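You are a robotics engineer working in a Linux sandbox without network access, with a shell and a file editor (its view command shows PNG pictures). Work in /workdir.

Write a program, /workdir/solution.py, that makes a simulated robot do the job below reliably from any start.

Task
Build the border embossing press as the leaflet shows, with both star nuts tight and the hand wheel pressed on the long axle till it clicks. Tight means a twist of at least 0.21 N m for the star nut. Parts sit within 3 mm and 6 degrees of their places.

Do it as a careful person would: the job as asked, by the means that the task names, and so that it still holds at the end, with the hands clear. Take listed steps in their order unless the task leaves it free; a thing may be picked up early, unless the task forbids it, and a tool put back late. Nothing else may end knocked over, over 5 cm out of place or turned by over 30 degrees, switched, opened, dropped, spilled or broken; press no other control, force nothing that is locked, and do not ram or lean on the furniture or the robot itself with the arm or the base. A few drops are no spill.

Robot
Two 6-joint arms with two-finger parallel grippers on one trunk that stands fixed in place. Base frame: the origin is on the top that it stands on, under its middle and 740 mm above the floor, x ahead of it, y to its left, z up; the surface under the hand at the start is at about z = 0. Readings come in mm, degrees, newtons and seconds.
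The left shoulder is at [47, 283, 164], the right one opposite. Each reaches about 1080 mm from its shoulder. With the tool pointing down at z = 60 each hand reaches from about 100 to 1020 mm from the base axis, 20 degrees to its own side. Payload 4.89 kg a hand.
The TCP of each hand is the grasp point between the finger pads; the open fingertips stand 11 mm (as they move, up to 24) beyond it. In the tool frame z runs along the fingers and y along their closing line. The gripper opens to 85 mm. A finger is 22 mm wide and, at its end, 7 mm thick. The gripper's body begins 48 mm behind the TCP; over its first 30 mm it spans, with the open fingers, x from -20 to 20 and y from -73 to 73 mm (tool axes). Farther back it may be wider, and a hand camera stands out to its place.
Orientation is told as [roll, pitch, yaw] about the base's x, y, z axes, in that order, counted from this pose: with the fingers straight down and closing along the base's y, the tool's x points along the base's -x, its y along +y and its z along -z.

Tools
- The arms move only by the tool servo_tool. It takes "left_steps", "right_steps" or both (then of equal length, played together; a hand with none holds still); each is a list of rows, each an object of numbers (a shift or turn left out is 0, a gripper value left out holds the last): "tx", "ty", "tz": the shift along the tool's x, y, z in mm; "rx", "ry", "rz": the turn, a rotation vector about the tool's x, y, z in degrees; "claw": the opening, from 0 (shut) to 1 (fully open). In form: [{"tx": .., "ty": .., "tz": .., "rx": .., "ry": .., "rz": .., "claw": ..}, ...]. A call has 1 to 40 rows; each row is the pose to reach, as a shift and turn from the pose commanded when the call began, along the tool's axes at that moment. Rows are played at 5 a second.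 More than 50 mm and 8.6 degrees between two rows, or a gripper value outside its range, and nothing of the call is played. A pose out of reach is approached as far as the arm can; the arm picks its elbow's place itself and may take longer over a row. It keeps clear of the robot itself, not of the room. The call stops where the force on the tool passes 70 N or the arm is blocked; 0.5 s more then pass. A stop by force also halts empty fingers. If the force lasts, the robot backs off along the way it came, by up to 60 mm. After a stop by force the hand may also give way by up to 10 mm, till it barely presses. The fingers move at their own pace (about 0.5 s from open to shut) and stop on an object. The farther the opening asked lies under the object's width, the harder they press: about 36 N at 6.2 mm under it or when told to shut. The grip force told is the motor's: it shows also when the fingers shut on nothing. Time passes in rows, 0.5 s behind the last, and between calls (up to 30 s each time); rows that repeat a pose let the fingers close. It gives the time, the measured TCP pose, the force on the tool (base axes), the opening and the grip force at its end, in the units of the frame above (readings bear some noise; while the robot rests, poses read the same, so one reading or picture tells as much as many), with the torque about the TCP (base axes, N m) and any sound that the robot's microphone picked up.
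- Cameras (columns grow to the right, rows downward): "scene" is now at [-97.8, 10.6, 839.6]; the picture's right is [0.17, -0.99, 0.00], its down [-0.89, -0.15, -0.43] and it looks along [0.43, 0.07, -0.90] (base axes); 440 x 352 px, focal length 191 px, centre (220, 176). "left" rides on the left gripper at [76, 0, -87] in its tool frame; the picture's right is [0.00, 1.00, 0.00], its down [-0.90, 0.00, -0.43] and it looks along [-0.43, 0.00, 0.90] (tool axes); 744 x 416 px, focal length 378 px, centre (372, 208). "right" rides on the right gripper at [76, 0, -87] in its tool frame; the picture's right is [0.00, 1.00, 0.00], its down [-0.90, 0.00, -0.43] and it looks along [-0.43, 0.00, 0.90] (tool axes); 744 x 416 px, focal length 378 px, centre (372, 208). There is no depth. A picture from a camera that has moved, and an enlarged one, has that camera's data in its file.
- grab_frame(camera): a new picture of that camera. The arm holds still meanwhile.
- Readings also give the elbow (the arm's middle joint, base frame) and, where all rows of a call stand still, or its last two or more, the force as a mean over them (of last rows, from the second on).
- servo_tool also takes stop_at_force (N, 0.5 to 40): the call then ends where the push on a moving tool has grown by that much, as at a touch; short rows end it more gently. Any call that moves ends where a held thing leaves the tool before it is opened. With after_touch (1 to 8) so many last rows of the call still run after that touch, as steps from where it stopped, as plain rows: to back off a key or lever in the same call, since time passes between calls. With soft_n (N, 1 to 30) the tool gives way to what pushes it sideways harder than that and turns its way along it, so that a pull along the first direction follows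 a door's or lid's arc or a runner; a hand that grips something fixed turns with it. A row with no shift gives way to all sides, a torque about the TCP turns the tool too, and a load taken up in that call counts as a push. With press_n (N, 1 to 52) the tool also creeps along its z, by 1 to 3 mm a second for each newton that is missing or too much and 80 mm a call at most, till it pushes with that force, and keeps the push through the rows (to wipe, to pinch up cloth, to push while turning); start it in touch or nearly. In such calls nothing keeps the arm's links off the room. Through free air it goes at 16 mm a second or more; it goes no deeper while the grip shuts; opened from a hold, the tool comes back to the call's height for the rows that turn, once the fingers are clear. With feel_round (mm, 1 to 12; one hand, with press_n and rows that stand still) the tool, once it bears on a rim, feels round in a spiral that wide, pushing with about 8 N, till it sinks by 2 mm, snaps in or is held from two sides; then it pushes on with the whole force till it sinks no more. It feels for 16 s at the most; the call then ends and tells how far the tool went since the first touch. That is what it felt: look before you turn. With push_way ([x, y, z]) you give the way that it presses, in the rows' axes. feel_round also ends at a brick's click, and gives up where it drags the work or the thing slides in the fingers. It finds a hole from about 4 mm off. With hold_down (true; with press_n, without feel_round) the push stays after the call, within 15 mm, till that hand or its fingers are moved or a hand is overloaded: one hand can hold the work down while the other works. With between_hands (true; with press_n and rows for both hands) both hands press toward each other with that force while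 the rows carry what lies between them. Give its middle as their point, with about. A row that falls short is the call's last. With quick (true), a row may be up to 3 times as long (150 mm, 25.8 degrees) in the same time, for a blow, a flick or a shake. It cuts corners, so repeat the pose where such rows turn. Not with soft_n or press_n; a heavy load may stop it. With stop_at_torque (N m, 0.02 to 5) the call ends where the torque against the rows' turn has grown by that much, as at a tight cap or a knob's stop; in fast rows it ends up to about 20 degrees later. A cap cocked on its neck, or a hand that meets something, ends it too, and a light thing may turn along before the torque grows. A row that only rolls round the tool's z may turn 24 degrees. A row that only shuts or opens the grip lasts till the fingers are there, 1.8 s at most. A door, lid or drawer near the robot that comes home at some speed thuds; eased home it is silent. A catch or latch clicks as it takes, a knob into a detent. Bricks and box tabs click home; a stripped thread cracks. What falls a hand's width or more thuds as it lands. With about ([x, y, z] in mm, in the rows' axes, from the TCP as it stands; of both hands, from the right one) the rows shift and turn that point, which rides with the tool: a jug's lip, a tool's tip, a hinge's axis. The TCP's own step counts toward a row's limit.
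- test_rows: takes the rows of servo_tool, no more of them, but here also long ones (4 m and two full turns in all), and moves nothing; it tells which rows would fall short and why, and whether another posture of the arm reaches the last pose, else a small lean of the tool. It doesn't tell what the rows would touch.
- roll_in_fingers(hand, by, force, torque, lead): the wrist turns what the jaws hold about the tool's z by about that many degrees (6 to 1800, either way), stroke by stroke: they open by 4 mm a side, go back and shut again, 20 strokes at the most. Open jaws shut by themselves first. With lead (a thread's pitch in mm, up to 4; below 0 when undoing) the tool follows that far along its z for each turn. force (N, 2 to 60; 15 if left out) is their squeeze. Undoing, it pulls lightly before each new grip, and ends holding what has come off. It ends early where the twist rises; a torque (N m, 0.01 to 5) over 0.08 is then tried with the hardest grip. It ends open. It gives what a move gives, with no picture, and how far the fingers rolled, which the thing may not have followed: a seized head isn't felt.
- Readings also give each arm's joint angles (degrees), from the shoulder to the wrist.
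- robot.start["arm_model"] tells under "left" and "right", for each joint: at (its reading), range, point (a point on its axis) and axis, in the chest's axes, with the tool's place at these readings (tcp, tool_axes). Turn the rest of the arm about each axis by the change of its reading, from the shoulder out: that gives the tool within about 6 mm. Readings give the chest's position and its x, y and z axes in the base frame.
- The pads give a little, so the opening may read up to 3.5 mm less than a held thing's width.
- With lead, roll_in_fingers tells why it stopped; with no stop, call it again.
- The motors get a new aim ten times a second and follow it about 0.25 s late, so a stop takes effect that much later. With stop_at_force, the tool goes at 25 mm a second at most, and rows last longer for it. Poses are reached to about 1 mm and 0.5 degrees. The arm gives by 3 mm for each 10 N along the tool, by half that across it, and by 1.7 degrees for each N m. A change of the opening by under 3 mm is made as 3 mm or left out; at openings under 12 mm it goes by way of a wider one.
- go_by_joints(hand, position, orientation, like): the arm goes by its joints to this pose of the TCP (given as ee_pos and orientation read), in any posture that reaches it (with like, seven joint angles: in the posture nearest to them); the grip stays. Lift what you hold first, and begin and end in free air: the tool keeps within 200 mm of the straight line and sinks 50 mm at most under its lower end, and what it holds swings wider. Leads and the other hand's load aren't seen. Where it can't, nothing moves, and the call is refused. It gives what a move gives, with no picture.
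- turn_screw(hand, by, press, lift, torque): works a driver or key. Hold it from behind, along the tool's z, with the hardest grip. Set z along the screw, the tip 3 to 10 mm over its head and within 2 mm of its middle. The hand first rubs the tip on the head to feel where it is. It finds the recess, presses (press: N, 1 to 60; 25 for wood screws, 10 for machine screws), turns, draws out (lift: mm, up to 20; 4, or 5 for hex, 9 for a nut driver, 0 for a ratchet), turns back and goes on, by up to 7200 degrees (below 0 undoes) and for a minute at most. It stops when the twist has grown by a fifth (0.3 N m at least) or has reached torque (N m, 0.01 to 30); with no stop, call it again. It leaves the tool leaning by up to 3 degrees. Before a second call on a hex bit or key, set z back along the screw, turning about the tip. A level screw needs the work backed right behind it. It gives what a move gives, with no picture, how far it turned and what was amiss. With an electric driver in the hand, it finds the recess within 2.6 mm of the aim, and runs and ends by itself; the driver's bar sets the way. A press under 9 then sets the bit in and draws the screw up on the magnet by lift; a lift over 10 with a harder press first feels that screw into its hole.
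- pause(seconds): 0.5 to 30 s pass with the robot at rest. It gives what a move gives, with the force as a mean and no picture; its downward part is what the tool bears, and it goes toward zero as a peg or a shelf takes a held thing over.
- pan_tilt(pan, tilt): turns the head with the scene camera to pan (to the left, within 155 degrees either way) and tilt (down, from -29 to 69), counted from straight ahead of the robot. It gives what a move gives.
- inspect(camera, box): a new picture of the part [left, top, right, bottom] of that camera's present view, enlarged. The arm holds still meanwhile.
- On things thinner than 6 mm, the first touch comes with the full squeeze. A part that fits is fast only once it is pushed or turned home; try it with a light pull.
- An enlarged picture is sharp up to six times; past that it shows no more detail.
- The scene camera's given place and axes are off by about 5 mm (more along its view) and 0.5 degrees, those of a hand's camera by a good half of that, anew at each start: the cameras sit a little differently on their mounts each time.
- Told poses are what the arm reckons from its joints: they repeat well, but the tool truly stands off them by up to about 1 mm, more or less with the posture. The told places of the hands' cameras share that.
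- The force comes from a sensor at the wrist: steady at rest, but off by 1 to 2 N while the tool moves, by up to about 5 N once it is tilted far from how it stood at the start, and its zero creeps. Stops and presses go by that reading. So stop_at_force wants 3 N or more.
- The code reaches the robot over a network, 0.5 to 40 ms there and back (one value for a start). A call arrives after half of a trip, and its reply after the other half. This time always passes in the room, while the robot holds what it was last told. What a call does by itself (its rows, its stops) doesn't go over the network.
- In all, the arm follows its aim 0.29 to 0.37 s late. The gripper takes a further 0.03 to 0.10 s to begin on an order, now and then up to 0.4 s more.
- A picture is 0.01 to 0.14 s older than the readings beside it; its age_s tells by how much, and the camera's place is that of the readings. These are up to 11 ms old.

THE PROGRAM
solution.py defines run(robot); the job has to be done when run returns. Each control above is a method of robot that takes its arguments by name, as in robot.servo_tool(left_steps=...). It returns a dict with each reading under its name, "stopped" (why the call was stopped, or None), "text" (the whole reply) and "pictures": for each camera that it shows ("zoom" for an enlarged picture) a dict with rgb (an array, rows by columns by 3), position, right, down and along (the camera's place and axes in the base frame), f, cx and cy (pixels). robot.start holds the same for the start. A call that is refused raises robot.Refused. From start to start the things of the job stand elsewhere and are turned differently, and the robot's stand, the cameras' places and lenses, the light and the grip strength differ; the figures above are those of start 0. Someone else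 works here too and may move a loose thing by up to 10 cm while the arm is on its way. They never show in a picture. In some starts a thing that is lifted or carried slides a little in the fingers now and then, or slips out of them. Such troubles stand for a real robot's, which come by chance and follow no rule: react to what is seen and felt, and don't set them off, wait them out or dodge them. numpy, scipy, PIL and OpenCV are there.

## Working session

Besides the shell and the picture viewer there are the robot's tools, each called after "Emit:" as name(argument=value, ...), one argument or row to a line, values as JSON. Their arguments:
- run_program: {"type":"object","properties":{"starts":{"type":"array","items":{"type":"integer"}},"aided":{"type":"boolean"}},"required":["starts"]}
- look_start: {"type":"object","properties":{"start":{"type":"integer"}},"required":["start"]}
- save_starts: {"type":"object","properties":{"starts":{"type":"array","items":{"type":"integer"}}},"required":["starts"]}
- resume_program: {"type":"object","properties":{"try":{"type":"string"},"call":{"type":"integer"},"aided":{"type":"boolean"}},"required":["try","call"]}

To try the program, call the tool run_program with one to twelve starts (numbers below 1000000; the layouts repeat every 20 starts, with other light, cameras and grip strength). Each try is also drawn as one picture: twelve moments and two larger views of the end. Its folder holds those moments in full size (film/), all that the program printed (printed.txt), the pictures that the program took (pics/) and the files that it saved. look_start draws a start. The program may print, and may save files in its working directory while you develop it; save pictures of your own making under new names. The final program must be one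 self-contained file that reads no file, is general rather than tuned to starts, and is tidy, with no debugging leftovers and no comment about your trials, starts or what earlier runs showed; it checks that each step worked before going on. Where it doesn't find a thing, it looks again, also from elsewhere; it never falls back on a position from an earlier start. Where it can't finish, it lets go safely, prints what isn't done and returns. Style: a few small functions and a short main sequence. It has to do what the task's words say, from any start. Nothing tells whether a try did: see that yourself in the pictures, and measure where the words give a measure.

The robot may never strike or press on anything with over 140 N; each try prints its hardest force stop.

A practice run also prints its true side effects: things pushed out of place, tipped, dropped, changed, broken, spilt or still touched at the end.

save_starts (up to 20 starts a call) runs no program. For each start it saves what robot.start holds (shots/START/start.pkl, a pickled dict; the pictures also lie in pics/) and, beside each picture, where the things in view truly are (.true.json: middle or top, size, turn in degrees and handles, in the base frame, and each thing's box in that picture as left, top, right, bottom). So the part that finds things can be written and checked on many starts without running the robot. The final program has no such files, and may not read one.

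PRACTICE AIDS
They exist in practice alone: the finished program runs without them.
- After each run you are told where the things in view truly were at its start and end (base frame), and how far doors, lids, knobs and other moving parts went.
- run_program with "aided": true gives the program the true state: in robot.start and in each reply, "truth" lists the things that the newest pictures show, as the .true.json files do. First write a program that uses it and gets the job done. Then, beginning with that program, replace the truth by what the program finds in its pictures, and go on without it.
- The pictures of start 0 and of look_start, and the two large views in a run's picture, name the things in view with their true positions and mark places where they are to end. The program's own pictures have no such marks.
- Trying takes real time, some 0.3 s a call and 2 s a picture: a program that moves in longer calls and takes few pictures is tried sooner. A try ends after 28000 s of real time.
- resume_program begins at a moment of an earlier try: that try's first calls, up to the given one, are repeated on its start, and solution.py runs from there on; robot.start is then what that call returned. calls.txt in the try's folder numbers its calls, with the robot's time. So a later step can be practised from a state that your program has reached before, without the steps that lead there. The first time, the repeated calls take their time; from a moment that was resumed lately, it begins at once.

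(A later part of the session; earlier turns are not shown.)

```bash
cd /workdir && sed -n 1060,1570p solution.py
```

```text
        return [(FRAME, self.frame)] + [(t.kind.solid, t.pose) for t in self.built_in() if t is not but]

    def solids(self, but=None):
        """The press and the loose parts, as (solid, pose); the frame comes first."""
        return self.press(but) + [(t.kind.solid, t.pose) for t in self.loose() if t is not but]

    def obstacles(self, but=None):
        return [(BOARD, self.board)] + self.borders + self.fixed + self.solids(but)

    def near_press(self, point, within):
        return np.linalg.norm((point - self.frame[:3, 3])[:2]) < within

    def built_in(self):
        return [thing for thing in self.things if thing.seat]

    def loose(self, kind=None):
        return [thing for thing in self.things if kind in (None, thing.kind) and not thing.seat]

    def neighbours(self, thing, within):
        """The other loose parts close to one, the nearest first."""
        gaps = {other: apart(thing.kind.solid, thing.pose, [(other.kind.solid, other.pose)], within)
                for other in self.loose() if other is not thing}
        return sorted((other for other in gaps if gaps[other] < within), key=gaps.get)

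    def missing(self):
        return [kind for kind in NEEDED if sum(thing.kind is kind for thing in self.things) < NEEDED[kind]]

    def free_spots(self, arm, kind):
        """A few places with bare board all round, within easy reach of the arm."""
        free = cv2.morphologyEx(self.bare.astype(np.uint8), cv2.MORPH_CLOSE, np.ones((3, 3), np.uint8))
        for solid, place in self.solids(arm.held):
            corners = (apply(place, solid.corners)[:, 1::-1] - GRID[0, 0, ::-1]) / CELL
            cv2.fillConvexPoly(free, cv2.convexHull(corners.round().astype(np.int32)), 0)
        space = cv2.distanceTransform(free, cv2.DIST_L2, 5) * CELL - kind.solid.radius
        worth = np.minimum(space, 45) - 0.08 * np.linalg.norm(GRID - (390, arm.sign * 200), axis=-1)
        worth[(space < -0.2 * kind.solid.radius) | (np.linalg.norm(GRID - arm.foot[:2], axis=-1) < 250)] = -np.inf
        found = []
        while len(found) < 4 and worth.max() > -np.inf:
            found.append(GRID[np.unravel_index(np.argmax(worth), worth.shape)])
            worth[np.linalg.norm(GRID - found[-1], axis=-1) < 50] = -np.inf
        return found

    def clear_views(self, views, point, radius, but=None):
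        """The views that show the surroundings of a point best."""
        points = point + np.vstack([circle(radius, sides=12), circle(radius / 2, sides=6)])
        blinds = self.solids(but) + self.fixed
        rated = [(view.sees(points, blinds).mean(),
                  view.scale(point) * unit(point - view.eye)[2] ** 2, view) for view in views]
        return [view for share, _, view in sorted(rated, key=lambda r: -r[0] * r[1]) if share > 0.45][:3]

    def identify(self, views, kinds, middle, known=None, leanings=(False, True)):
        """The best match among the kinds near a point, where a known part may have been seen before."""
        near = [(s, p) for s, p in self.solids(known) if np.linalg.norm(p[:3, 3] - middle) < s.radius + 130]
        if not views:
            return NO_MATCH
        matches = [self.rate(views, known.kind, refine(views, known.kind.solid, known.pose, near), near) if known
                   else NO_MATCH]
        for leaning in leanings:
            if not leaning or best_of(matches).quality < 0.75:
                matches += [self.rate(views, kind, search(views, kind, middle, attitudes(kind, leaning), near), near)
                            for kind in kinds]
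        return best_of(matches)

    def rate(self, views, kind, place, others):
        """How well a part fits there; it has to show its colour too, and not sink into the board or the press."""
        if kind is WHEEL and hole_in_sight(views, place) < 0:
            place = place @ pose(rotation=turn(180 * Z))
        share, length = agreement(views, kind.solid, place, others)
        quality = share * min(1, length / (3 * kind.solid.radius * len(views))) ** 0.5
        possible = (quality > 0.4 and place[2, 3] < 190 and colour_share(views, kind, place, others)[0] > 0.3
                    and distance(kind.solid, place, [(BOARD, self.board)] + self.press()) > -4.5)
        return Match(quality, kind, place) if possible else NO_MATCH

    def forget_gone(self, views):
        """Forgets the loose parts that the views show to be no longer in their places."""
        for thing in self.loose():
            shown = self.clear_views(views, thing.pose[:3, 3], 15, thing)
            share, seen = colour_share(shown, thing.kind, thing.pose, self.solids(thing))
            if seen > 0.5 and share < 0.3:
                self.things.remove(thing)

    def sightings(self, views, margin):
        """The unexplained blobs of colour that could be missing parts, the best matches first."""
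        maps, found = colour_map(views, 20, self.solids() + self.fixed, self.board), []
        for colour in ("pink", "yellow", "neutral"):
            for xy, radius in spots(maps[colour] & self.on_board(margin) & (GRID[..., 0] > 80)):
                around, middle = np.linalg.norm(GRID - xy, axis=-1) < 7, np.array([*xy, 20])
                kinds = [kind for kind in self.missing()
                         if radius < 1.2 * kind.solid.radius and maps[kind.colour][around].mean() > 0.25]
                if kinds:
                    match = self.identify(self.clear_views(views, middle, radius + 8), kinds, middle, leanings=[False])
                    found.append(Sighting(middle if match is NO_MATCH else match.pose[:3, 3], kinds, match))
        return sorted(found, key=lambda sighting: -sighting.match.quality)

    def adopt(self, match, least):
        """Adds a missing part if its match is that good, or better still far off the board; tells whether it did."""
        if match.kind not in self.missing() or match.quality < least + 0.1 * ~self.on_board(100, match.pose[:3, 3]):
            return False
        core = apply(match.pose, 0.5 * match.kind.solid.corners)
        if any(solid.clearance(apply(inv(place), core)).min() < 0 for solid, place in self.solids()[1:]):
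            return False
        self.things.append(Thing(match.kind, match.pose))
        return True

    def nooks(self):
        """Points of the space on and beside the known things, and along the leaflet's foot."""
        points = []
        for solid, place in self.solids() + self.fixed[-1:]:
            corners = apply(place, solid.corners)
            low, high = corners.min(axis=0) - 42, corners.max(axis=0) + 42
            low[2], high[2] = 7, high[2] - 14 if high[2] < 250 else 50
            points.append(box(*(7 * np.arange(a // 7, b // 7 + 1) for a, b in zip(low, high))))
        points = np.unique(np.vstack(points), axis=0)
        return points[BOARD.clearance(apply(inv(self.board), points)) > 2]

    def heaps(self, views, kind):
        """Where the nooks show a part's colour from every side and nothing known explains it; the plainest first."""
        frame, points, solids = apply(self.frame, FRAME.inside), self.nooks(), self.solids() + self.fixed
        lookalikes = [(t.kind.solid, t.pose) for t in self.things if t.kind.colour == kind.colour]
        lookalikes += self.fixed[-1:] * (kind.colour == "pale")
        coloured = []
        for view in views:
            beige = np.median(np.r_[0.93, hues_at(view, frame)[view.shows(frame), 0]])
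            coloured.append(view.shows(points) & colour_masks(hues_at(view, points), beige - 0.05)[kind.colour])
        likely = np.sum(coloured, axis=0) > 1
        points, coloured = points[likely], np.array(coloured)[:, likely]
        seen = np.array([view.sees(points, solids) for view in views])
        new = [~at_pixels(view.outline(lookalikes, 3), view.project(points)) for view in views]
        points = points[(seen.sum(axis=0) > 1) & np.all(coloured | ~seen, axis=0) & np.any(seen & new, axis=0)]
        while len(points):
            close = max(KDTree(points).query_ball_point(points, 0.75 * kind.solid.radius), key=len)
            if len(close) < 3:
                return
            yield points[close].mean(axis=0)
            points = np.delete(points, close, axis=0)


# ---------------------------------------------------------------- planning grasps and routes

APPROACH, RETREAT = 50, 80  # from how far the hand goes in for a part, and how far it draws back from one


class Grasp(NamedTuple):
    """A way to hold a part."""
    hold: np.ndarray  # the tool's pose in the part's axes
    width: float
    cost: float


class Plan(NamedTuple):
    """How a part is to be taken, and where to."""
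    arm: Arm
    grasp: Grasp
    tool: np.ndarray         # the tool's pose as it grips
    goal: np.ndarray = None  # the part's pose at the end
    opening: float = None    # the gap on the way in


def lies_on(upper, lower):
    """Whether lifting one part would lift another."""
    def gap(height):
        return apart(lower.kind.solid, shifted(lower.pose, height * Z), [(upper.kind.solid, upper.pose)])

    return min(gap(height) for height in (5, 10, 20)) < min(gap(0), 0) - 1.5


def wrist_room(posture, obstacles):
    """How far the wrist keeps from the table and the large obstacles."""
    return min([posture.wrist[:, 2].min()] + [solid.clearance(apply(inv(place), posture.wrist)).min()
                                              for solid, place in obstacles if solid.radius > 100]) - 55


def room(arm, tool, gap, obstacles, enough=12):
    """How far the hand and wrist keep from everything; negative where the arm can't take that pose."""
    posture = arm.posture(tool)
    least = posture.slack if posture.slack < 0 else wrist_room(posture, obstacles)
    return least if least < 0 else distance(hand_shape(round(gap)), tool, obstacles, min(least, enough))


def spaces_at(arm, tool, gap, obstacles):
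    """Up to 12 each: the arm's slack if that is used up, the wrist's room, and that of the hand with its load."""
    posture, hand = arm.posture(tool), distance(hand_shape(round(gap)), tool, obstacles)
    if arm.held:
        hand = min(hand, distance(arm.held.kind.solid, tool @ inv(arm.hold), obstacles))
    return np.minimum(12, [posture.slack if posture.slack < 0 else 12, wrist_room(posture, obstacles), hand])


def detours(arm, start, end):
    """Sorts of ways between two poses, the most direct first; each sort has its stops for rising heights."""
    def lifted(tool, height):
        return shifted(tool, max(0, height - tool[2, 3]) * Z)

    def outward(tool):
        away = (tool[:3, 3] - arm.foot) * (1, 1, 0)
        return shifted(tool, max(0, 330 - np.linalg.norm(away)) * unit(unit(away) + 0.3 * X))

    hub = pose((420, (start[1, 3] + end[1, 3]) / 2, 0), tool_axes(-Z, (arm.yaw(start) + arm.yaw(end)) / 2))
    for between, heights in itertools.product(([start, end], [outward(start), outward(end)], [start, hub, end],
                                               [outward(start), hub, outward(end)]),
                                              ((0, 80, 120, 170, 220), (290, 360))):
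        yield [[start, between[0], *(lifted(tool, height) for tool in between), between[-1], end] for height in heights]


def clear_ways(arm, start, end, spaces):
    """Lists of poses from start to end along which none of the spaces gets tighter than it was, or than a margin."""
    def clear(legs, margins):
        best = first
        for tool in (tool for leg in legs for tool in arm.line(*leg, 15)):
            here = spaces(tool)
            if np.any(here < np.minimum(best, margins) - 1):
                return False
            best = np.maximum(best, here)
        return True

    first, last, seen = spaces(start), spaces(end), set()
    for margin, sort in itertools.product((12, 3), detours(arm, start, end)) if last.min() > 0 else ():
        for stops in sort:
            legs = [(a, b) for a, b in zip(stops, stops[1:]) if abs(difference(a, b)).max() > 0.01]
            if np.array(legs).tobytes() in seen:
                break
            if clear(legs, np.minimum(margin, last)):
                seen.add(np.array(legs).tobytes())
                yield [tool for leg in legs for tool in arm.line(*leg) + [leg[1]]] or [end]
                break


def route(arm, end, gap, obstacles, onward=()):
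    """Poses that lead the hand and its load clear of everything to a pose, or None.

    The poses in onward have to be in reach from there.
    """
    ways = clear_ways(arm, arm.aim, end, lambda tool: spaces_at(arm, tool, gap, obstacles))
    return next((poses for poses in itertools.islice(ways, 4) if arm.reaches(poses + list(onward))), None)


@functools.cache
def contacts(kind, index):
    """Points of the two faces that the pads touch in one of a part's grips."""
    line, middle, width = kind.grips[index]
    plane = np.mgrid[-34:34:0.7, -34:34:0.7].reshape(2, -1).T @ swing(Z, line).T[:2] + middle
    faces = [plane + side * (width / 2 - 0.5) * line for side in both(1)]
    return [face[kind.solid.clearance(face) < 0] for face in faces]


@functools.cache
def grasps(kind, index, lean):
    """Ways to take a part in one of its grips, with the tool turned by lean about the closing line."""
    line, middle, width = kind.grips[index]
    pointing = turn(lean * line) @ (X if abs(line[2]) > 0.5 else -Z)
    across, found = np.cross(line, pointing), []
    for depth, aside in itertools.product(range(-8, 13, 2), (0, -4, 4, -8, 8)):
        tip = middle + depth * pointing + aside * across
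        covered = min(np.sum((abs((face - tip) @ across) < 10) & (abs((face - tip) @ pointing + 14) < 13))
                      for face in contacts(kind, index))
        found.append((covered, tip, 0.5 * abs(aside) - 0.2 * depth * (kind in THIN)))
    most, result = max(covered for covered, _, _ in found), []
    for (covered, tip, offset), side in itertools.product(found, both(1)):
        hold = pose(tip - fingertip(width) * pointing, np.column_stack([side * across, side * line, pointing]))
        if covered > 0.3 * most:
            result.append(Grasp(hold, width, 20 * (1 - covered / most) + offset + 3 * index))
    return result


def cheapest(options, rate):
    """Yields options, given as (cost, option), by rising cost.

    rate(option) is called only as needed; it gives a further cost and the completed option, or None.
    """
    queue = [(cost, i, option, False) for i, (cost, option) in enumerate(options)]
    heapq.heapify(queue)
    while queue:
        cost, i, option, rated = heapq.heappop(queue)
        if rated:
            yield option
        elif rating := rate(option):
            heapq.heappush(queue, (cost + rating[0], i, rating[1], True))


def awkwardness(arm, tool):
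    """A cost for a leaning tool, a cramped arm and a reach across to the other side."""
    posture = arm.posture(tool)
    return (angle(tool[:3, 2], -Z) ** 2 / 150 + abs(posture.twist) / 60 + max(0, 40 - posture.slack) / 4
            + max(0, 10 - posture.slack) + max(0, -arm.sign * tool[1, 3]) / 15)


def tightness(space):
    """A cost for passing close to things."""
    return 3 * max(0, 3.5 - space) ** 2


def lift_way(arm, tool):
    """The shift that lifts a part: straight up, or back along the tool where the arm is too cramped for that."""
    return APPROACH * (Z if arm.posture(shifted(tool, APPROACH * Z)).slack > 0 else -tool[:3, 2])


def rate_pick(plan, kind, obstacles, clutter):
    """The cost of how closely the hand passes things as it takes a part, and the plan with its opening."""
    arm, (hold, width, _), aloft = plan.arm, plan.grasp, pose(500 * Z)
    shut = min(room(arm, shifted(plan.tool, by), width, obstacles, 4) for by in (0, lift_way(arm, plan.tool)))
    if shut > 1 and distance(hand_shape(round(width + 5)), aloft @ hold, [(kind.solid, aloft)]) > 1.5:
        for spare in (16, 9):
            space = min(room(arm, backed(plan.tool, by), width + spare, obstacles, shut) for by in (0, 15, APPROACH))
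            if space > 1:
                brushing = max(0, 5 - distance(hand_shape(round(width + spare)), shifted(plan.tool, 5 * Z), clutter, 5))
                return tightness(space) + (16 - spare) / 2 + 2 * brushing, plan._replace(opening=width + spare)
    return None


def room_to_release(arm, tool, width, obstacles):
    """How far the hand keeps from everything as it opens and draws back."""
    return min(room(arm, backed(tool, by), width + spare, obstacles, 4) for by, spare in ((0, 0), (0, 8), (30, 8)))


def picks(arms, thing, indices, leans):
    """All the ways of both arms to take a part that aren't far out of the question, as (cost, plan)."""
    kind = thing.kind
    for alike, index, lean in itertools.product(kind.alike, indices, leans):
        place = thing.pose @ alike
        for grasp in grasps(kind, index, lean):
            tool = place @ grasp.hold
            if tool[2, 2] < -0.4 and abs(tool[2, 1]) < 0.6:
                failures = sum(abs(tool[:3, 1] @ old[:3, 1]) > 0.9 and tool[:3, 2] @ old[:3, 2] > 0.98
                               and np.linalg.norm(tool[:3, 3] - old[:3, 3]) < 30 for old in thing.tried)
                yield from ((grasp.cost + 12 * failures, Plan(arm, grasp, tool)) for arm in arms)


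def leaning_cost(plan, up):
    """A cost for a tool that leans as it takes a part, or as it puts it down with that side up."""
    return (angle(plan.tool[:3, 2], -Z) ** 2 + angle(plan.grasp.hold[:3, 2], -up) ** 2) / 150


def fitting_plans(arms, bench, thing, seat):
    """Plans that take a part from where it lies straight to its seat, the best first."""
    kind, obstacles = thing.kind, bench.obstacles(thing)
    goals = [bench.frame @ pose(seat.middle, spin) for spin in (turns(Z, 8) if kind is NUT else [np.eye(3)])]

    def rate(plan):
        arm, (hold, width, _) = plan.arm, plan.grasp
        goal = min(goals, key=lambda goal: awkwardness(arm, goal @ hold))
        pick = rate_pick(plan._replace(goal=goal), kind, obstacles, bench.clutter)
        if pick and (space := room_to_release(arm, goal @ hold, width, obstacles)) > 1:
            return pick[0] + tightness(space) + awkwardness(arm, plan.tool) + awkwardness(arm, goal @ hold), pick[1]
        return None

    return cheapest([(cost + leaning_cost(plan, Z), plan) for cost, plan in picks(arms, thing, [0], seat.leans)
                     if kind is not NUT or abs(plan.grasp.hold[1, 3]) < 1], rate)


def righting_cost(arm, place, obstacles):
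    """How awkward it is to come at a part from its top, where it lies on its side."""
    if abs(place[2, 2]) > 0.5:
        return 0
    pointing = -unit(place[:3, 2] + Z)
    line = unit(np.cross(pointing, Z))
    tool = backed(pose(place[:3, 3], np.column_stack([np.cross(line, pointing), line, pointing])), 40)
    return awkwardness(arm, tool) + 50 * (room(arm, tool, 50, obstacles, 1) < 0)


def resting_place(arm, bench, kind, grasp, up, obstacles):
    """A pose on a free part of the board where this grasp can set a part down with that side up, or None."""
    def is_roomy(tool):
        return (room_to_release(arm, tool, grasp.width, obstacles) > 1.5
                and room(arm, backed(tool, RETREAT), FULL_GAP, obstacles) > 8)

    level = swing(up, Z)
    height = BOARD_TOP - (kind.solid.corners @ level.T)[:, 2].min()
    goals = [pose((*spot, height), turn(yaw * Z) @ level) for spot in bench.free_spots(arm, kind)
             for yaw in range(0, 360, 30)]
    goals.sort(key=lambda goal: awkwardness(arm, goal @ grasp.hold) + righting_cost(arm, goal, obstacles))
    return next((goal for goal in goals[:16] if is_roomy(goal @ grasp.hold)), None)


def staging_plans(arms, bench, thing):
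    """Plans that set a part down in the open: first those that leave it more upright, then those that don't."""
    kind, obstacles = thing.kind, bench.obstacles(thing)
    tipped = min(angle((thing.pose @ alike)[:3, 2], Z) for alike in kind.alike)
    ups = [alike[:3, :3] @ up for up in resting_ups(kind) for alike in kind.alike if up[2] < 0.99]

    def rate(option):
        plan, up = option
        pick = rate_pick(plan, kind, obstacles, bench.clutter)
        if pick and (goal := resting_place(plan.arm, bench, kind, plan.grasp, up, obstacles)) is not None:
            space = room_to_release(plan.arm, goal @ plan.grasp.hold, plan.grasp.width, obstacles)
            return pick[0] + tightness(space) + awkwardness(plan.arm, plan.tool), pick[1]._replace(goal=goal)
        return None

    takes = list(picks(arms, thing, range(len(kind.grips)), range(0, 360, 15)))
    for group in ([Z] + [up for up in ups if angle(up, Z) < tipped - 45],
                  [up for up in ups if abs(angle(up, Z) - tipped) <= 45]):
        yield from cheapest([(cost + leaning_cost(plan, up) + angle(up, Z), (plan, up))
                             for cost, plan in takes for up in group if angle(plan.grasp.hold[:3, 2], -up) < 65], rate)


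def pushes(arms, thing, by, obstacles):
    """The arms and tool poses from which shut fingers can push a part along by that shift."""
    solid, way = thing.kind.solid, unit(by)
    low = np.r_[thing.pose[:2, 3], apply(thing.pose, solid.corners)[:, 2].min() + 3.5]
    tools = [backed(pose(low, tool_axes(pointing, np.degrees(np.arctan2(way[1], way[0])) + yaw)), fingertip(0))
             for pointing in (-Z, *unit(circle(0.3, -Z, sides=4))) for yaw in range(0, 360, 90)]
    for arm, tool in sorted(itertools.product(arms, tools), key=lambda option: awkwardness(*option)):
        while apart(hand_shape(0), tool, [(solid, thing.pose)]) < 4:
            tool = shifted(tool, -3 * way)
        if all(room(arm, shifted(tool, step), 0, obstacles) > 1.5 for step in np.linspace(0 * by, by, 10)):
            yield arm, tool, by


def pushing_plans(arms, bench, thing):
    """Ways to push a part out into the open, as (arm, tool, shift); those that free it best first."""
    solid, obstacles, place = thing.kind.solid, bench.obstacles(thing), shifted(thing.pose, 3 * Z)
    now = apart(solid, place, obstacles[1:], 40)
    gains = [(apart(solid, shifted(place, by), obstacles[1:], 40) - length / 20, by)
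             for length in (40, 90, 150) for by in circle(length, sides=36)]
    for gain, by in sorted(gains, key=lambda option: -option[0]):
        if gain > now and all(apart(solid, shifted(place, step), obstacles) > min(now, 0) - 1
                              for step in np.linspace(0 * by, by, 10)):
            yield from itertools.islice(pushes(arms, thing, by, obstacles), 2)


# ---------------------------------------------------------------- getting about and looking

class Workshop:
    """Both arms at the bench."""

    def __init__(self, robot):
        self.arms = [Arm(robot, "left"), Arm(robot, "right")]
        self.bench = None

    def other(self, arm):
        return self.arms[arm is self.arms[0]]

    def nearer(self, point):
        return min(self.arms, key=lambda arm: np.linalg.norm(arm.foot - point))

    def obstacles(self, arm):
        """What one arm has to keep clear of."""
        return self.other(arm).bulk() + (self.bench.obstacles(arm.held) if self.bench else [])

    def try_going(self, arm, tool, gap=None, onward=()):
        """Takes the hand and what it holds to a pose by a clear route; tells whether it got there."""
        poses = route(arm, tool, max(arm.gap, gap or 0), self.obstacles(arm), onward)
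        if poses:
            arm.travel(poses, gap)
        return bool(poses) and arm.settle(tool, slack=2)

    def go(self, arm, tool):
        if not self.try_going(arm, tool):
            raise Trouble(f"the {arm.side} hand has no clear way to {tool[:3, 3].round()}")

    def go_to_any(self, arm, tools):
        """Takes an empty hand to the first of the poses that has plenty of room; tells whether there is one."""
        obstacles = self.obstacles(arm)
        return any(room(arm, tool, FULL_GAP, obstacles, 25) >= 25 and self.try_going(arm, tool, FULL_GAP)
                   for tool in tools)

    def park(self, arm):
        """Takes an empty hand up and out of the way."""
        rests = [pose((x, arm.sign * y, z), TOOL_DOWN) for x, y, z in ((400, 500, 340), (380, 440, 400))]
        if all(abs(difference(arm.pose, rest)).max() > 10 for rest in rests) and not self.go_to_any(arm, rests):
            raise Trouble(f"the {arm.side} hand can't get out of the way")

    def overview(self, points, height=440, yaw=0):
        """Wide views from above of the points, each by the nearer arm."""
        views = []
        for arm in self.arms:
            for point in (np.array(point, float) for point in points if self.nearer(point) is arm):
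                self.park(self.other(arm))
                if self.go_to_any(arm, [looking(point, height, slant, yaw + more)
                                        for slant in (0, 15) for more in (0, 90 * arm.sign, -90 * arm.sign)]):
                    views.append(arm.view())
        return views

    def close_views(self, middle, half, but=None, count=2, away=290):
        """Enlarged views of a point, from different sides."""
        def cost(arm, slant, tool):
            return awkwardness(arm, tool) + abs(slant - 30) / 5 + 20 * hidden(points, eye_of(tool), blinds).mean()

        def is_new(tool):
            return all(angle(eye_of(tool) - middle, view.eye - middle) > 38 for view in views)

        points, blinds, views = middle + circle(half / 4, sides=6), self.bench.solids(but) + self.bench.fixed, []
        looks = [(slant, looking(middle, away, slant, yaw)) for slant in (25, 40, 10) for yaw in range(-150, 181, 30)]
        for arm in (self.nearer(middle), self.other(self.nearer(middle))):
            tools = [tool for _, tool in sorted(looks, key=lambda look: cost(arm, *look))]
            while len(views) < count:
                self.park(self.other(arm))
                if not self.go_to_any(arm, filter(is_new, tools)):
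                    break
                views.append(arm.view(middle, half))
        return views

    def find_bench(self):
        """Finds the board, the leaflet and the frame in wide views, and returns those."""
        views = []
        for x, ys, yaw in ((370, (420, 170), 0), (300, (300, 60), 0), (430, (360, 110), 20)):
            views += self.overview([(x, side * y, 0) for side in both(1) for y in ys], 470, yaw)
            for lens in {view.lens for view in views}:
                lens.blue = board_colour([view for view in views if view.lens is lens])
            try:
                self.bench = Bench(views, self.arms)
                return views
            except Trouble as trouble:
                print(f"Looking again: {trouble}.")
        raise Trouble("the board with the frame and the leaflet wasn't found")

    def frame_views(self, arm):
        """Views of the frame with the hand held as differently as it comfortably can be."""
        def cost(tool):
            novelty = min([np.linalg.norm(difference(tool @ CAMERA, view.told)[3:]) for view in views] + [70])
            return 2 * awkwardness(arm, tool) - novelty

        middle, views = self.bench.frame[:3, 3] + 50 * Z, []
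```

```bash
cd /workdir && sed -n 1570,2071p solution.py
```

```text
        middle, views = self.bench.frame[:3, 3] + 50 * Z, []
        self.park(self.other(arm))
        for slant in (38, 3, 38, 3, 38, 20):
            tools = [looking(middle, 330, slant, yaw) for yaw in range(-165, 181, 15)]
            if self.go_to_any(arm, sorted(tools, key=cost)):
                views.append(arm.view(middle, 110))
        if len(views) < 2:
            raise Trouble(f"the {arm.side} hand can't look at the frame")
        return views

    def calibrate(self):
        """Finds how each hand's camera sits on its mount, and the frame's exact pose."""
        frames = []
        for arm in self.arms:
            arm.lens.mount, frame = calibrate(self.frame_views(arm), self.bench.frame)
            frames.append(frame)
        self.bench.frame = nudged(frames[0], difference(*frames) / 2)

    def survey(self):
        """Finds the board, the frame, the leaflet and all the parts."""
        views = self.find_bench()
        self.calibrate()
        self.bench.lay_out(views)
        views += self.overview(self.board_points(), 400)
        self.collect(views, self.bench.frame[:3, 3], 120)
        self.bench.find_clutter(views)
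        self.find_missing()

    def board_points(self, spread=1.0):
        """Points that zigzag along the board."""
        return apply(self.bench.board, [(spread * 75 * (-1) ** i - 20, spread * y, 0)
                                        for i, y in enumerate(np.linspace(-330, 330, 6))])

    def collect(self, views, near, margin):
        """Adds the missing parts that wide views show; doubtful ones, from a point outward, after a closer look."""
        bench = self.bench
        bench.forget_gone(views)
        sightings = bench.sightings(views, margin)
        while sum(bench.adopt(sighting.match, 0.66) for sighting in sightings) and bench.missing():
            sightings = bench.sightings(views, margin)
        sightings.sort(key=lambda sighting: np.linalg.norm(sighting.middle - near) - 300 * sighting.match.quality)
        for middle, kinds, _ in sightings[:8]:
            self.look_into(middle, kinds)
        for kind in bench.missing():
            for middle in itertools.islice(bench.heaps(views, kind), 3):
                self.look_into(middle, [kind])

    def look_into(self, middle, kinds):
        """Looks closely at a place where one of these kinds may lie, if it is still missing."""
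        if kinds := [kind for kind in kinds if kind in self.bench.missing()]:
            views = self.close_views(middle, max(kind.solid.radius for kind in kinds) + 35)
            match = self.bench.identify(views, kinds, middle)
            self.bench.adopt(match, 0.58)

    def search_table(self, near, points, height, yaw, margin):
        self.collect(self.overview(points, height, yaw), near, margin)

    def press_views(self):
        return self.close_views(self.bench.frame[:3, 3] + 50 * Z, 130, count=4, away=330)

    def search_press(self):
        """Looks for missing parts on, in and beside the press."""
        bench, views = self.bench, self.press_views()
        for kind in bench.missing():
            for middle in itertools.islice(bench.heaps(views, kind), 6):
                if kind in bench.missing():
                    bench.adopt(bench.identify(bench.clear_views(views, middle, 12), [kind], middle), 0.58)

    def find_missing(self, near=None):
        """Looks for parts that aren't accounted for: around a point, then ever more widely."""
        focus = self.bench.frame[:3, 3] if near is None else near
        searches = [functools.partial(self.search_table, focus, self.board_points(), 440, 25, 200), self.search_press,
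                    functools.partial(self.search_table, focus, self.board_points(1.6), 470, -25, 500)]
        if near is not None:
            around = functools.partial(self.search_table, near, near * (1, 1, 0) + circle(70, sides=3), 400, 0, 300)
            on_press = self.bench.near_press(near, 130)
            searches = [searches.pop(1), around, *searches] if on_press else [around, *searches]
        for one in searches:
            if self.bench.missing():
                one()

    def examine(self, thing):
        """Looks closely at a loose part, updates its pose and its neighbours', and returns the views."""
        bench = self.bench
        views = self.close_views(thing.pose[:3, 3], thing.kind.solid.radius + 35, thing)
        for one in bench.neighbours(thing, 30) + [thing]:
            shown = [view for view in views if view.shows(one.pose[:3, 3], 30)]
            match = bench.identify(shown, [one.kind], one.pose[:3, 3], one) if len(shown) == len(views) else NO_MATCH
            if match.quality > 0.55:
                one.pose = match.pose
        if match.quality <= 0.55:
            bench.things.remove(thing)
            self.find_missing(thing.pose[:3, 3])
            raise Trouble(f"the {thing.kind.name} was not where it had been")
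        return views


# ---------------------------------------------------------------- building

class Seat(NamedTuple):
    """A part's place in the press and how it gets there, in the frame's axes."""
    kind: Kind
    middle: np.ndarray
    depth: float                             # over how many mm it is guided
    run_up: float                            # from how far before that it is brought in
    leans: tuple = (0, -15, 15, -30, 30)     # how the tool may lean
    way: np.ndarray = -Z                     # the way it goes in
    short: float = 0                         # how far before its place it has to be screwed or pressed
    drift: np.ndarray = 0 * Z                # the side of its guides that it should keep to


PITCH, THREAD = 1.25, 7.8      # of the studs, and how far a nut is screwed down
SNUG, TIGHT = 0.35, 0.45       # N m on the nuts
SIDES = [(side * (STUD[1] + 0.3) * Y, side * Y) for side in (1, -1)]
# The leaflet's steps, in its order.
SEATS = [*(Seat(BRASS, side + 38 * Z, 72, 20) for side, _ in SIDES),
         Seat(RUBBER, 45.4 * Z + 0.3 * Y, 8, 82, (0,)),
         *(Seat(WHITE, side + 61 * Z, 56, 20, drift=outward) for side, outward in SIDES),
         Seat(PATTERN, 75.6 * Z + 0.3 * Y, 8, 52, (0,)),
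         *(Seat(BLACK, side + 89 * Z, 26, 20, drift=outward) for side, outward in SIDES),
         *(Seat(TRAY, x * X + 42.9 * Z, 9.5, 12) for x in (50.2, -50.2)),
         Seat(PLATE, 106.5 * Z, 20, 12, (0,)),
         *(Seat(NUT, stud + 118.5 * Z, 12, 12, (0,), short=THREAD) for stud in (STUD, -STUD)),
         Seat(WHEEL, 45.4 * Z - 77 * Y, 16, 12, (30, 45, 60), way=Y, short=1.3)]


class Builder(Workshop):
    """Takes the parts and builds them in."""

    def __init__(self, robot):
        super().__init__(robot)
        self.faults = Trouble, robot.Refused, ValueError  # the last comes from a fit that had nothing to go on
        self.upset = False                                # whether the last step was broken off

    def seat_pose(self, seat):
        return self.bench.frame @ pose(seat.middle)

    def take(self, plans, thing, views):
        """Grips a part by the first plan that is in reach, and returns that plan."""
        for plan in itertools.islice(plans, 30):
            self.park(self.other(plan.arm))
            thing.tried.append(plan.tool)
            if self.try_going(plan.arm, backed(plan.tool, APPROACH), plan.opening + 10, [plan.tool]):
                self.close_on(plan, thing, self.aim_at(plan, thing, views))
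                return plan
            thing.tried.pop()
        return None

    def aim_at(self, plan, thing, views):
        """The tool pose for the grasp, by a last look from just over the part if it is in sight from there."""
        kind, others, planned = thing.kind, self.bench.solids(thing), plan.tool @ inv(plan.grasp.hold)
        view = plan.arm.view(planned[:3, 3], kind.solid.radius + 12)
        if view.sees(apply(planned, kind.solid.inside), others).mean() < 0.15:
            return plan.tool
        place = refine([view] + views, kind.solid, planned, others, (3, 2, 1.3, 0.8, 0.8))
        match = best_of(settled([view], kind, start, others, 2 * np.eye(6))
                        for start in (place, recentred(view, kind.solid, place, 6)))
        if match.quality < 0.5:
            raise Trouble(f"the {kind.name} has moved")
        thing.pose = kind.spun_like(match.pose, planned) if kind in ROLLERS else match.pose
        return thing.pose @ plan.grasp.hold

    def close_on(self, plan, thing, tool):
        """Goes in and shuts the fingers; they have to stop at the part's width."""
        arm = plan.arm
        arm.play([backed(tool, APPROACH)] * 2, plan.opening)
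        arm.move(tool, step=5, stop_at_force=10)
        arrived = np.linalg.norm(difference(tool, arm.pose)[:3]) < 3.5
        if arrived:
            arm.grip(plan.grasp.width - 2)
            arm.grip(0)
        if not arrived or abs(arm.gap + 1.5 - plan.grasp.width) > 4:
            arm.grip(plan.opening)
            arm.move(backed(tool, APPROACH), step=10)
            raise Trouble(f"the fingers missed the {thing.kind.name}")
        arm.held, arm.hold, arm.width = thing, inv(thing.pose) @ arm.pose, arm.gap

    def lift(self, arm):
        """Lifts the held part; lets go of it again if it is caught."""
        name, start = arm.held.kind.name, arm.aim
        if not arm.shift(lift_way(arm, start), 5, stop_at_force=25):
            arm.move(start, step=5, stop_at_force=40)
            self.release(arm)
            raise Trouble(f"the {name} doesn't come free")

    def release(self, arm):
        """Lets go and draws the hand back: off the part, and then on as far as there is room."""
        thing = arm.held
        thing.pose, arm.held = arm.part_pose(), None
        arm.grip(arm.gap + 9)
        way, obstacles = [backed(arm.aim, by) for by in (5, 20, 30, APPROACH, RETREAT)], self.obstacles(arm)
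        arm.play(way[:3] + list(itertools.takewhile(lambda tool: room(arm, tool, arm.gap, obstacles) > 0, way[3:])))

    def resting_places(self, arm):
        """Poses in which the held part could be laid on a free part of the board; last, where it came from."""
        kind, obstacles = arm.held.kind, self.obstacles(arm)
        ups = [alike[:3, :3] @ up for up in resting_ups(kind) for alike in kind.alike]
        for up in sorted(ups, key=lambda up: angle(up, Z) + 2 * angle(up, -arm.hold[:3, 2]))[:4]:
            if (goal := resting_place(arm, self.bench, kind, Grasp(arm.hold, arm.gap, 0), up, obstacles)) is not None:
                yield goal
        yield arm.held.pose

    def put_down(self, arm, wanted=()):
        """Takes the held part over the first resting place in reach, lowers it till it touches, and lets go."""
        for goal in itertools.chain(wanted, self.resting_places(arm)):
            if self.try_going(arm, shifted(goal, 30 * Z) @ arm.hold):
                break
        arm.shift(-(apply(arm.part_pose(), arm.held.kind.solid.corners)[:, 2].min() + 10) * Z, 4, stop_at_force=4)
        self.release(arm)

    def relay(self, thing, views):
        """Lays a part down afresh, in the open and more upright; tells whether it could be taken."""
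        plan = self.take(staging_plans(self.arms, self.bench, thing), thing, views)
        if plan:
            self.lift(plan.arm)
            self.put_down(plan.arm, [plan.goal])
        return bool(plan)

    def push_out(self, thing):
        """Pushes a part that can't be gripped out into the open; tells whether there was a way to."""
        for arm, tool, by in itertools.islice(pushing_plans(self.arms, self.bench, thing), 10):
            self.park(self.other(arm))
            if self.try_going(arm, shifted(tool, APPROACH * Z), 0, [tool, shifted(tool, by)]):
                if arm.move(tool, step=5, stop_at_force=6):
                    arm.shift(by, 5, stop_at_force=8)
                    thing.pose = shifted(thing.pose, difference(tool, arm.pose)[:3] - 4 * unit(by))
                arm.play([shifted(arm.aim, height * Z - 4 * unit(by)) for height in (0, 15, APPROACH)])
                return True
        return False

    def choose(self, seat):
        """The loose part for a seat: the nearest of those that have given the least trouble."""
        if seat.kind in self.bench.missing():
            self.find_missing()
        if not self.bench.loose(seat.kind):
            raise Trouble(f"no {seat.kind.name} is to be seen")
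        return min(self.bench.loose(seat.kind), key=lambda thing: 150 * len(thing.tried)
                   + np.linalg.norm(difference(thing.pose, self.seat_pose(seat))[:3]))

    def fetch(self, seat):
        """Grips a part so that it can go into the seat, and returns the plan; None if it sits there already."""
        for _ in range(6):
            thing = self.choose(seat)
            views = self.examine(thing)
            if (thing.fast or not seat.short) and self.check(thing, seat):
                return None
            neighbours = self.bench.neighbours(thing, 30)
            on_top = [other for other in neighbours if lies_on(other, thing)]
            if any(self.relay(other, self.examine(other)) for other in on_top):
                continue
            if plan := self.take(fitting_plans(self.arms, self.bench, thing, seat), thing, views):
                return plan
            if not (self.relay(thing, views) or any(self.relay(other, self.examine(other)) for other in neighbours)
                    or self.push_out(thing)):
                thing.tried.append(thing.pose)
                break
        raise Trouble(f"the {seat.kind.name} can't be taken as it lies")

    def watch(self, arm, place):
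        """Brings the free hand's camera to where it sees the held part across the other camera's line of sight."""
        helper, tool, middle, options = self.other(arm), place @ arm.hold, place[:3, 3], []
        points = apply(place, 1.02 * arm.held.kind.solid.edges[0][::9])
        blinds = self.bench.solids(arm.held) + [(hand_shape(round(arm.gap)), tool)]
        for slant, yaw in itertools.product((60, 45), range(-150, 151, 15)):
            look = looking(middle, 320, slant, yaw)
            options.append((awkwardness(helper, look) + (60 - slant) / 2 + 8 * helper.sign * np.sin(np.radians(yaw))
                            + 20 * max(0, unit(eye_of(look) - middle) @ unit(eye_of(tool) - middle) - 0.3)
                            + 30 * hidden(points, eye_of(look), blinds).mean(), look))
        self.go_to_any(helper, [look for _, look in sorted(options, key=lambda option: option[0])[:20]])

    def sight(self, arm, thing, guess):
        """Where a part near the press is, seen by both hands' cameras with the frame as their common reference."""
        kind, others = thing.kind, self.bench.solids(thing)
        views = [one.view(guess[:3, 3], max(60, kind.solid.radius)) for one in (arm, self.other(arm))]
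        views[1].hand.append((hand_shape(round(arm.gap)), arm.pose))
        self.bench.align(views, others[1:] + [(kind.solid, guess)])
        match = track(views, kind, guess, arm.pose[:3, :3], others)
        return match

    def measure(self, arm):
        """Finds out how the part sits in the fingers."""
        arm.feel()
        match = self.sight(arm, arm.held, arm.part_pose())
        if match.quality < 0.4:
            raise Trouble(f"the {match.kind.name} isn't seen between the fingers as it should be")
        arm.hold = inv(match.pose) @ arm.pose

    def line_up(self, arm, goal, way):
        """Moves the held part to a pose, checking by sight."""
        kind = arm.held.kind
        for _ in range(4):
            goal = kind.spun_like(goal, arm.part_pose())
            nose = (kind.solid.corners @ goal[:3, :3].T @ way).max() * (way @ goal[:3, :3])
            error = difference(arm.part_pose(), goal)
            moved = abs(error).max() < 4 or arm.move(goal @ arm.hold, step=10, stop_at_force=8)
            if not (moved and arm.settle(goal @ arm.hold, apply(inv(arm.hold), nose))):
                return False
            if abs(error).max() < 1.5:
                break
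            self.measure(arm)
        return True

    def slide_in(self, arm, goal, way, drift):
        """Slides the held part to its goal, feeling for the way where it hangs; tells whether it is there."""
        def left():
            return difference(arm.part_pose(), goal)[:3] @ way

        def sinks(aside=0):
            arm.shift((left() + 3) * way + aside, 5, stop_at_force=6)
            return left() < 1.3

        if sinks(drift):
            return True
        self.measure(arm)
        push = {"press_n": 8, "push_way": (way @ arm.aim[:3, :3]).tolist()}
        if left() >= 1.3:
            arm.play([arm.aim] * 2, feel_round=2.5, **push)
        if sinks():
            return True
        for aside in sorted(circle(1.8, axis=way, sides=4), key=lambda aside: -aside @ drift):
            middle = shifted(arm.aim, difference(arm.part_pose(), goal)[:3] - left() * way)
            arm.play([shifted(middle, -aside)] * 2, **push)
            arm.play([shifted(middle, by - 3 * way) for by in (-aside, aside)])
            if sinks():
                return True
        return False

    def insert(self, arm, goal, seat):
        """Carries the held part to its seat and slides it in: a nut up to its thread, the wheel up to its catch."""
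        way, drift = (self.bench.frame[:3, :3] @ vector for vector in (seat.way, seat.drift))
        entry = shifted(goal, -(seat.depth + 5) * way)
        outside = shifted(entry, -seat.run_up * way)
        self.go(arm, outside @ arm.hold)
        self.watch(arm, entry)
        for _ in range(2):
            self.measure(arm)
            final = seat.kind.spun_like(goal, arm.part_pose()) @ arm.hold
            if room_to_release(arm, final, arm.gap + 0.5, self.bench.obstacles(arm.held)) < -1.2:
                raise Trouble(f"the {seat.kind.name} has shifted in the fingers")
            if self.line_up(arm, entry, way) and self.slide_in(arm, shifted(goal, -seat.short * way), way, drift):
                return
            arm.shift(difference(arm.part_pose(), outside)[:3] @ way * way, 5, stop_at_force=30)
        raise Trouble(f"the {seat.kind.name} doesn't go into its place")

    def screw_down(self, arm, goal):
        """Runs the nut down its stud till the twist is reached, setting the hand upright now and then."""
        upright = pose(goal[:3, 3], swing(arm.pose[:3, 2], -Z) @ arm.pose[:3, :3])
        upright = shifted(upright, arm.hold[2, 3] * Z + (1, 1, 0) * (arm.part_pose() - goal)[:3, 3])
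        turns_left, snug = min(THREAD, (arm.part_pose() - goal)[2, 3] + 0.8) / PITCH, False
        while not snug and turns_left > -4:
            turns_left -= max(0.5, arm.roll(720, force=15, torque=SNUG, lead=PITCH) / 360)
            snug = "torque" in (arm.stopped or "")
            arm.move(shifted(upright, max(0, PITCH * turns_left) * Z), stop_at_force=15)
        if snug and turns_left > 2:
            arm.roll(-360 * (THREAD / PITCH - turns_left + 1), force=30, lead=-PITCH)
            self.lift(arm)
            raise Trouble("the star nut has jammed on its stud")
        for _ in range(3 if snug else 0):
            arm.roll(40, force=15, torque=TIGHT, lead=PITCH)
            arm.move(upright, stop_at_force=15)
        self.release(arm)
        if not snug:
            raise Trouble("the star nut doesn't take hold on its stud")

    def press_on(self, arm, way):
        """Pushes the wheel on, harder and harder, till it clicks, or else tries it with a light pull; then lets go."""
        def clicked():
            return "snap" in arm.sounds or "click" in arm.sounds

        rest = arm.force
        for _ in range(12):
            if not clicked() and (rest - arm.force) @ way < 45:
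                arm.shift(2 * way)
        for _ in range(12):
            if (rest - arm.force) @ way > 4:
                arm.shift(-1.2 * way)
        if not clicked() and arm.shift(-35 * way, 3, stop_at_force=10):
            raise Trouble("the hand wheel doesn't click")
        self.release(arm)

    def check(self, thing, seat):
        """Counts a part as built in if it is seen in its seat; tells whether it is."""
        places = [thing.kind.spun_like(self.seat_pose(seat) @ alike, thing.pose) for alike in thing.kind.alike]
        error = min((difference(place, thing.pose) for place in places), key=np.linalg.norm)
        seated = np.linalg.norm(error[:3]) < 2.2 and np.linalg.norm(error[3:]) < 4.5
        if seated:
            thing.seat, thing.tried = seat, []
        return seated

    def review(self):
        """Looks the press over; a part that is plainly not in its seat any more counts as loose again."""
        bench, views = self.bench, self.press_views()
        bench.follow_frame(views)
        bench.align(views, bench.solids()[1:])
        for thing in bench.built_in():
            solid, others = thing.kind.solid, bench.solids(thing)
            share, length = agreement(views, solid, refine(views, solid, thing.pose, others, (1.3, 0.8, 0.8)), others)
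            if length > 3 * solid.radius * len(views) and share < 0.45:
                thing.seat = None

    def open_seats(self):
        """The seats still to be filled, in their order."""
        filled = [thing.seat for thing in self.bench.things] if self.bench else []
        return [seat for seat in SEATS if not any(seat is one for one in filled)]

    def is_started(self, thing, seat):
        """Whether a nut is on its stud already, or the wheel on its axle."""
        place, way = inv(self.seat_pose(seat)) @ thing.pose, seat.way
        return (seat.short and np.linalg.norm(np.cross(place[:3, 3], way)) < 3
                and -2 < -place[:3, 3] @ way < seat.short + 2 and angle(place[:3, :3] @ way, way) < 10)

    def install(self, seat):
        """Fills one seat, and makes sure by sight that the part sits in it."""
        plan = self.fetch(seat)
        if plan is None:
            return
        arm, thing = plan.arm, plan.arm.held
        arm.sounds = ""
        if self.is_started(thing, seat):
            self.watch(arm, thing.pose)
        else:
            self.lift(arm)
            self.insert(arm, plan.goal, seat)
        if seat.kind is NUT:
            self.screw_down(arm, plan.goal)
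        elif seat.kind is WHEEL:
            self.press_on(arm, self.bench.frame[:3, :3] @ seat.way)
        else:
            self.release(arm)
        thing.fast = bool(seat.short)
        thing.pose = self.sight(arm, thing, seat.kind.spun_like(plan.goal, thing.pose)).pose
        if not self.check(thing, seat):
            self.examine(thing)
            if not self.check(thing, seat):
                thing.fast = False
                raise Trouble(f"the {seat.kind.name} doesn't sit right")

    def free_hands(self):
        """Puts away what the hands hold; returns where a part has fallen out of them, if one has."""
        for arm in self.arms:
            if arm.held and arm.gap >= EMPTY:
                self.park(self.other(arm))
                self.put_down(arm)
            elif arm.held:
                self.bench.things.remove(arm.held)
                near, arm.held = arm.part_pose()[:3, 3], None
                way = arm.line(arm.aim, shifted(arm.aim, max(0, 200 - arm.pose[2, 3]) * Z), 5)
                arm.play(list(itertools.takewhile(lambda tool: arm.posture(tool).slack > 0, way)), stop_at_force=15)
                return near
        return None

    def recover(self):
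        """Sets things in order after a step that went wrong."""
        at_press = any(self.bench.near_press(arm.pose[:3, 3], 200) for arm in self.arms)
        fallen = self.free_hands()
        if fallen is not None:
            self.find_missing(fallen)
        if at_press:
            self.review()

    def next_step(self):
        """Builds the next part in, and looks the press over after the last one."""
        if self.upset:
            self.recover()
        self.upset = True
        for seat in self.open_seats()[:1]:
            self.install(seat)
        if not self.open_seats():
            self.review()
        self.upset = False

    def attempt(self, action, tries):
        """Carries out an action, if need be several times; tells whether it succeeded."""
        for _ in range(tries):
            try:
                action()
                return True
            except self.faults as fault:
                print(f"Hitch: {fault}.")
        return False

    def build(self):
        """Fills seat after seat, till all are filled or one can't be."""
        for _ in range(2 * len(SEATS)):
            if not self.open_seats() or not self.attempt(self.next_step, 12):
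                break

    def withdraw(self):
        """Lays down whatever is still held, and takes the hands out of the way."""
        self.attempt(self.free_hands, 3)
        for arm in self.arms:
            if not arm.held:
                self.attempt(functools.partial(self.park, arm), 2)


def run(robot):
    builder = Builder(robot)
    if builder.attempt(builder.survey, 2):
        builder.build()
    builder.withdraw()
    to_do = ", ".join(seat.kind.name for seat in builder.open_seats())
    print(f"Not done: {to_do}." if to_do else "The press is built.")
```

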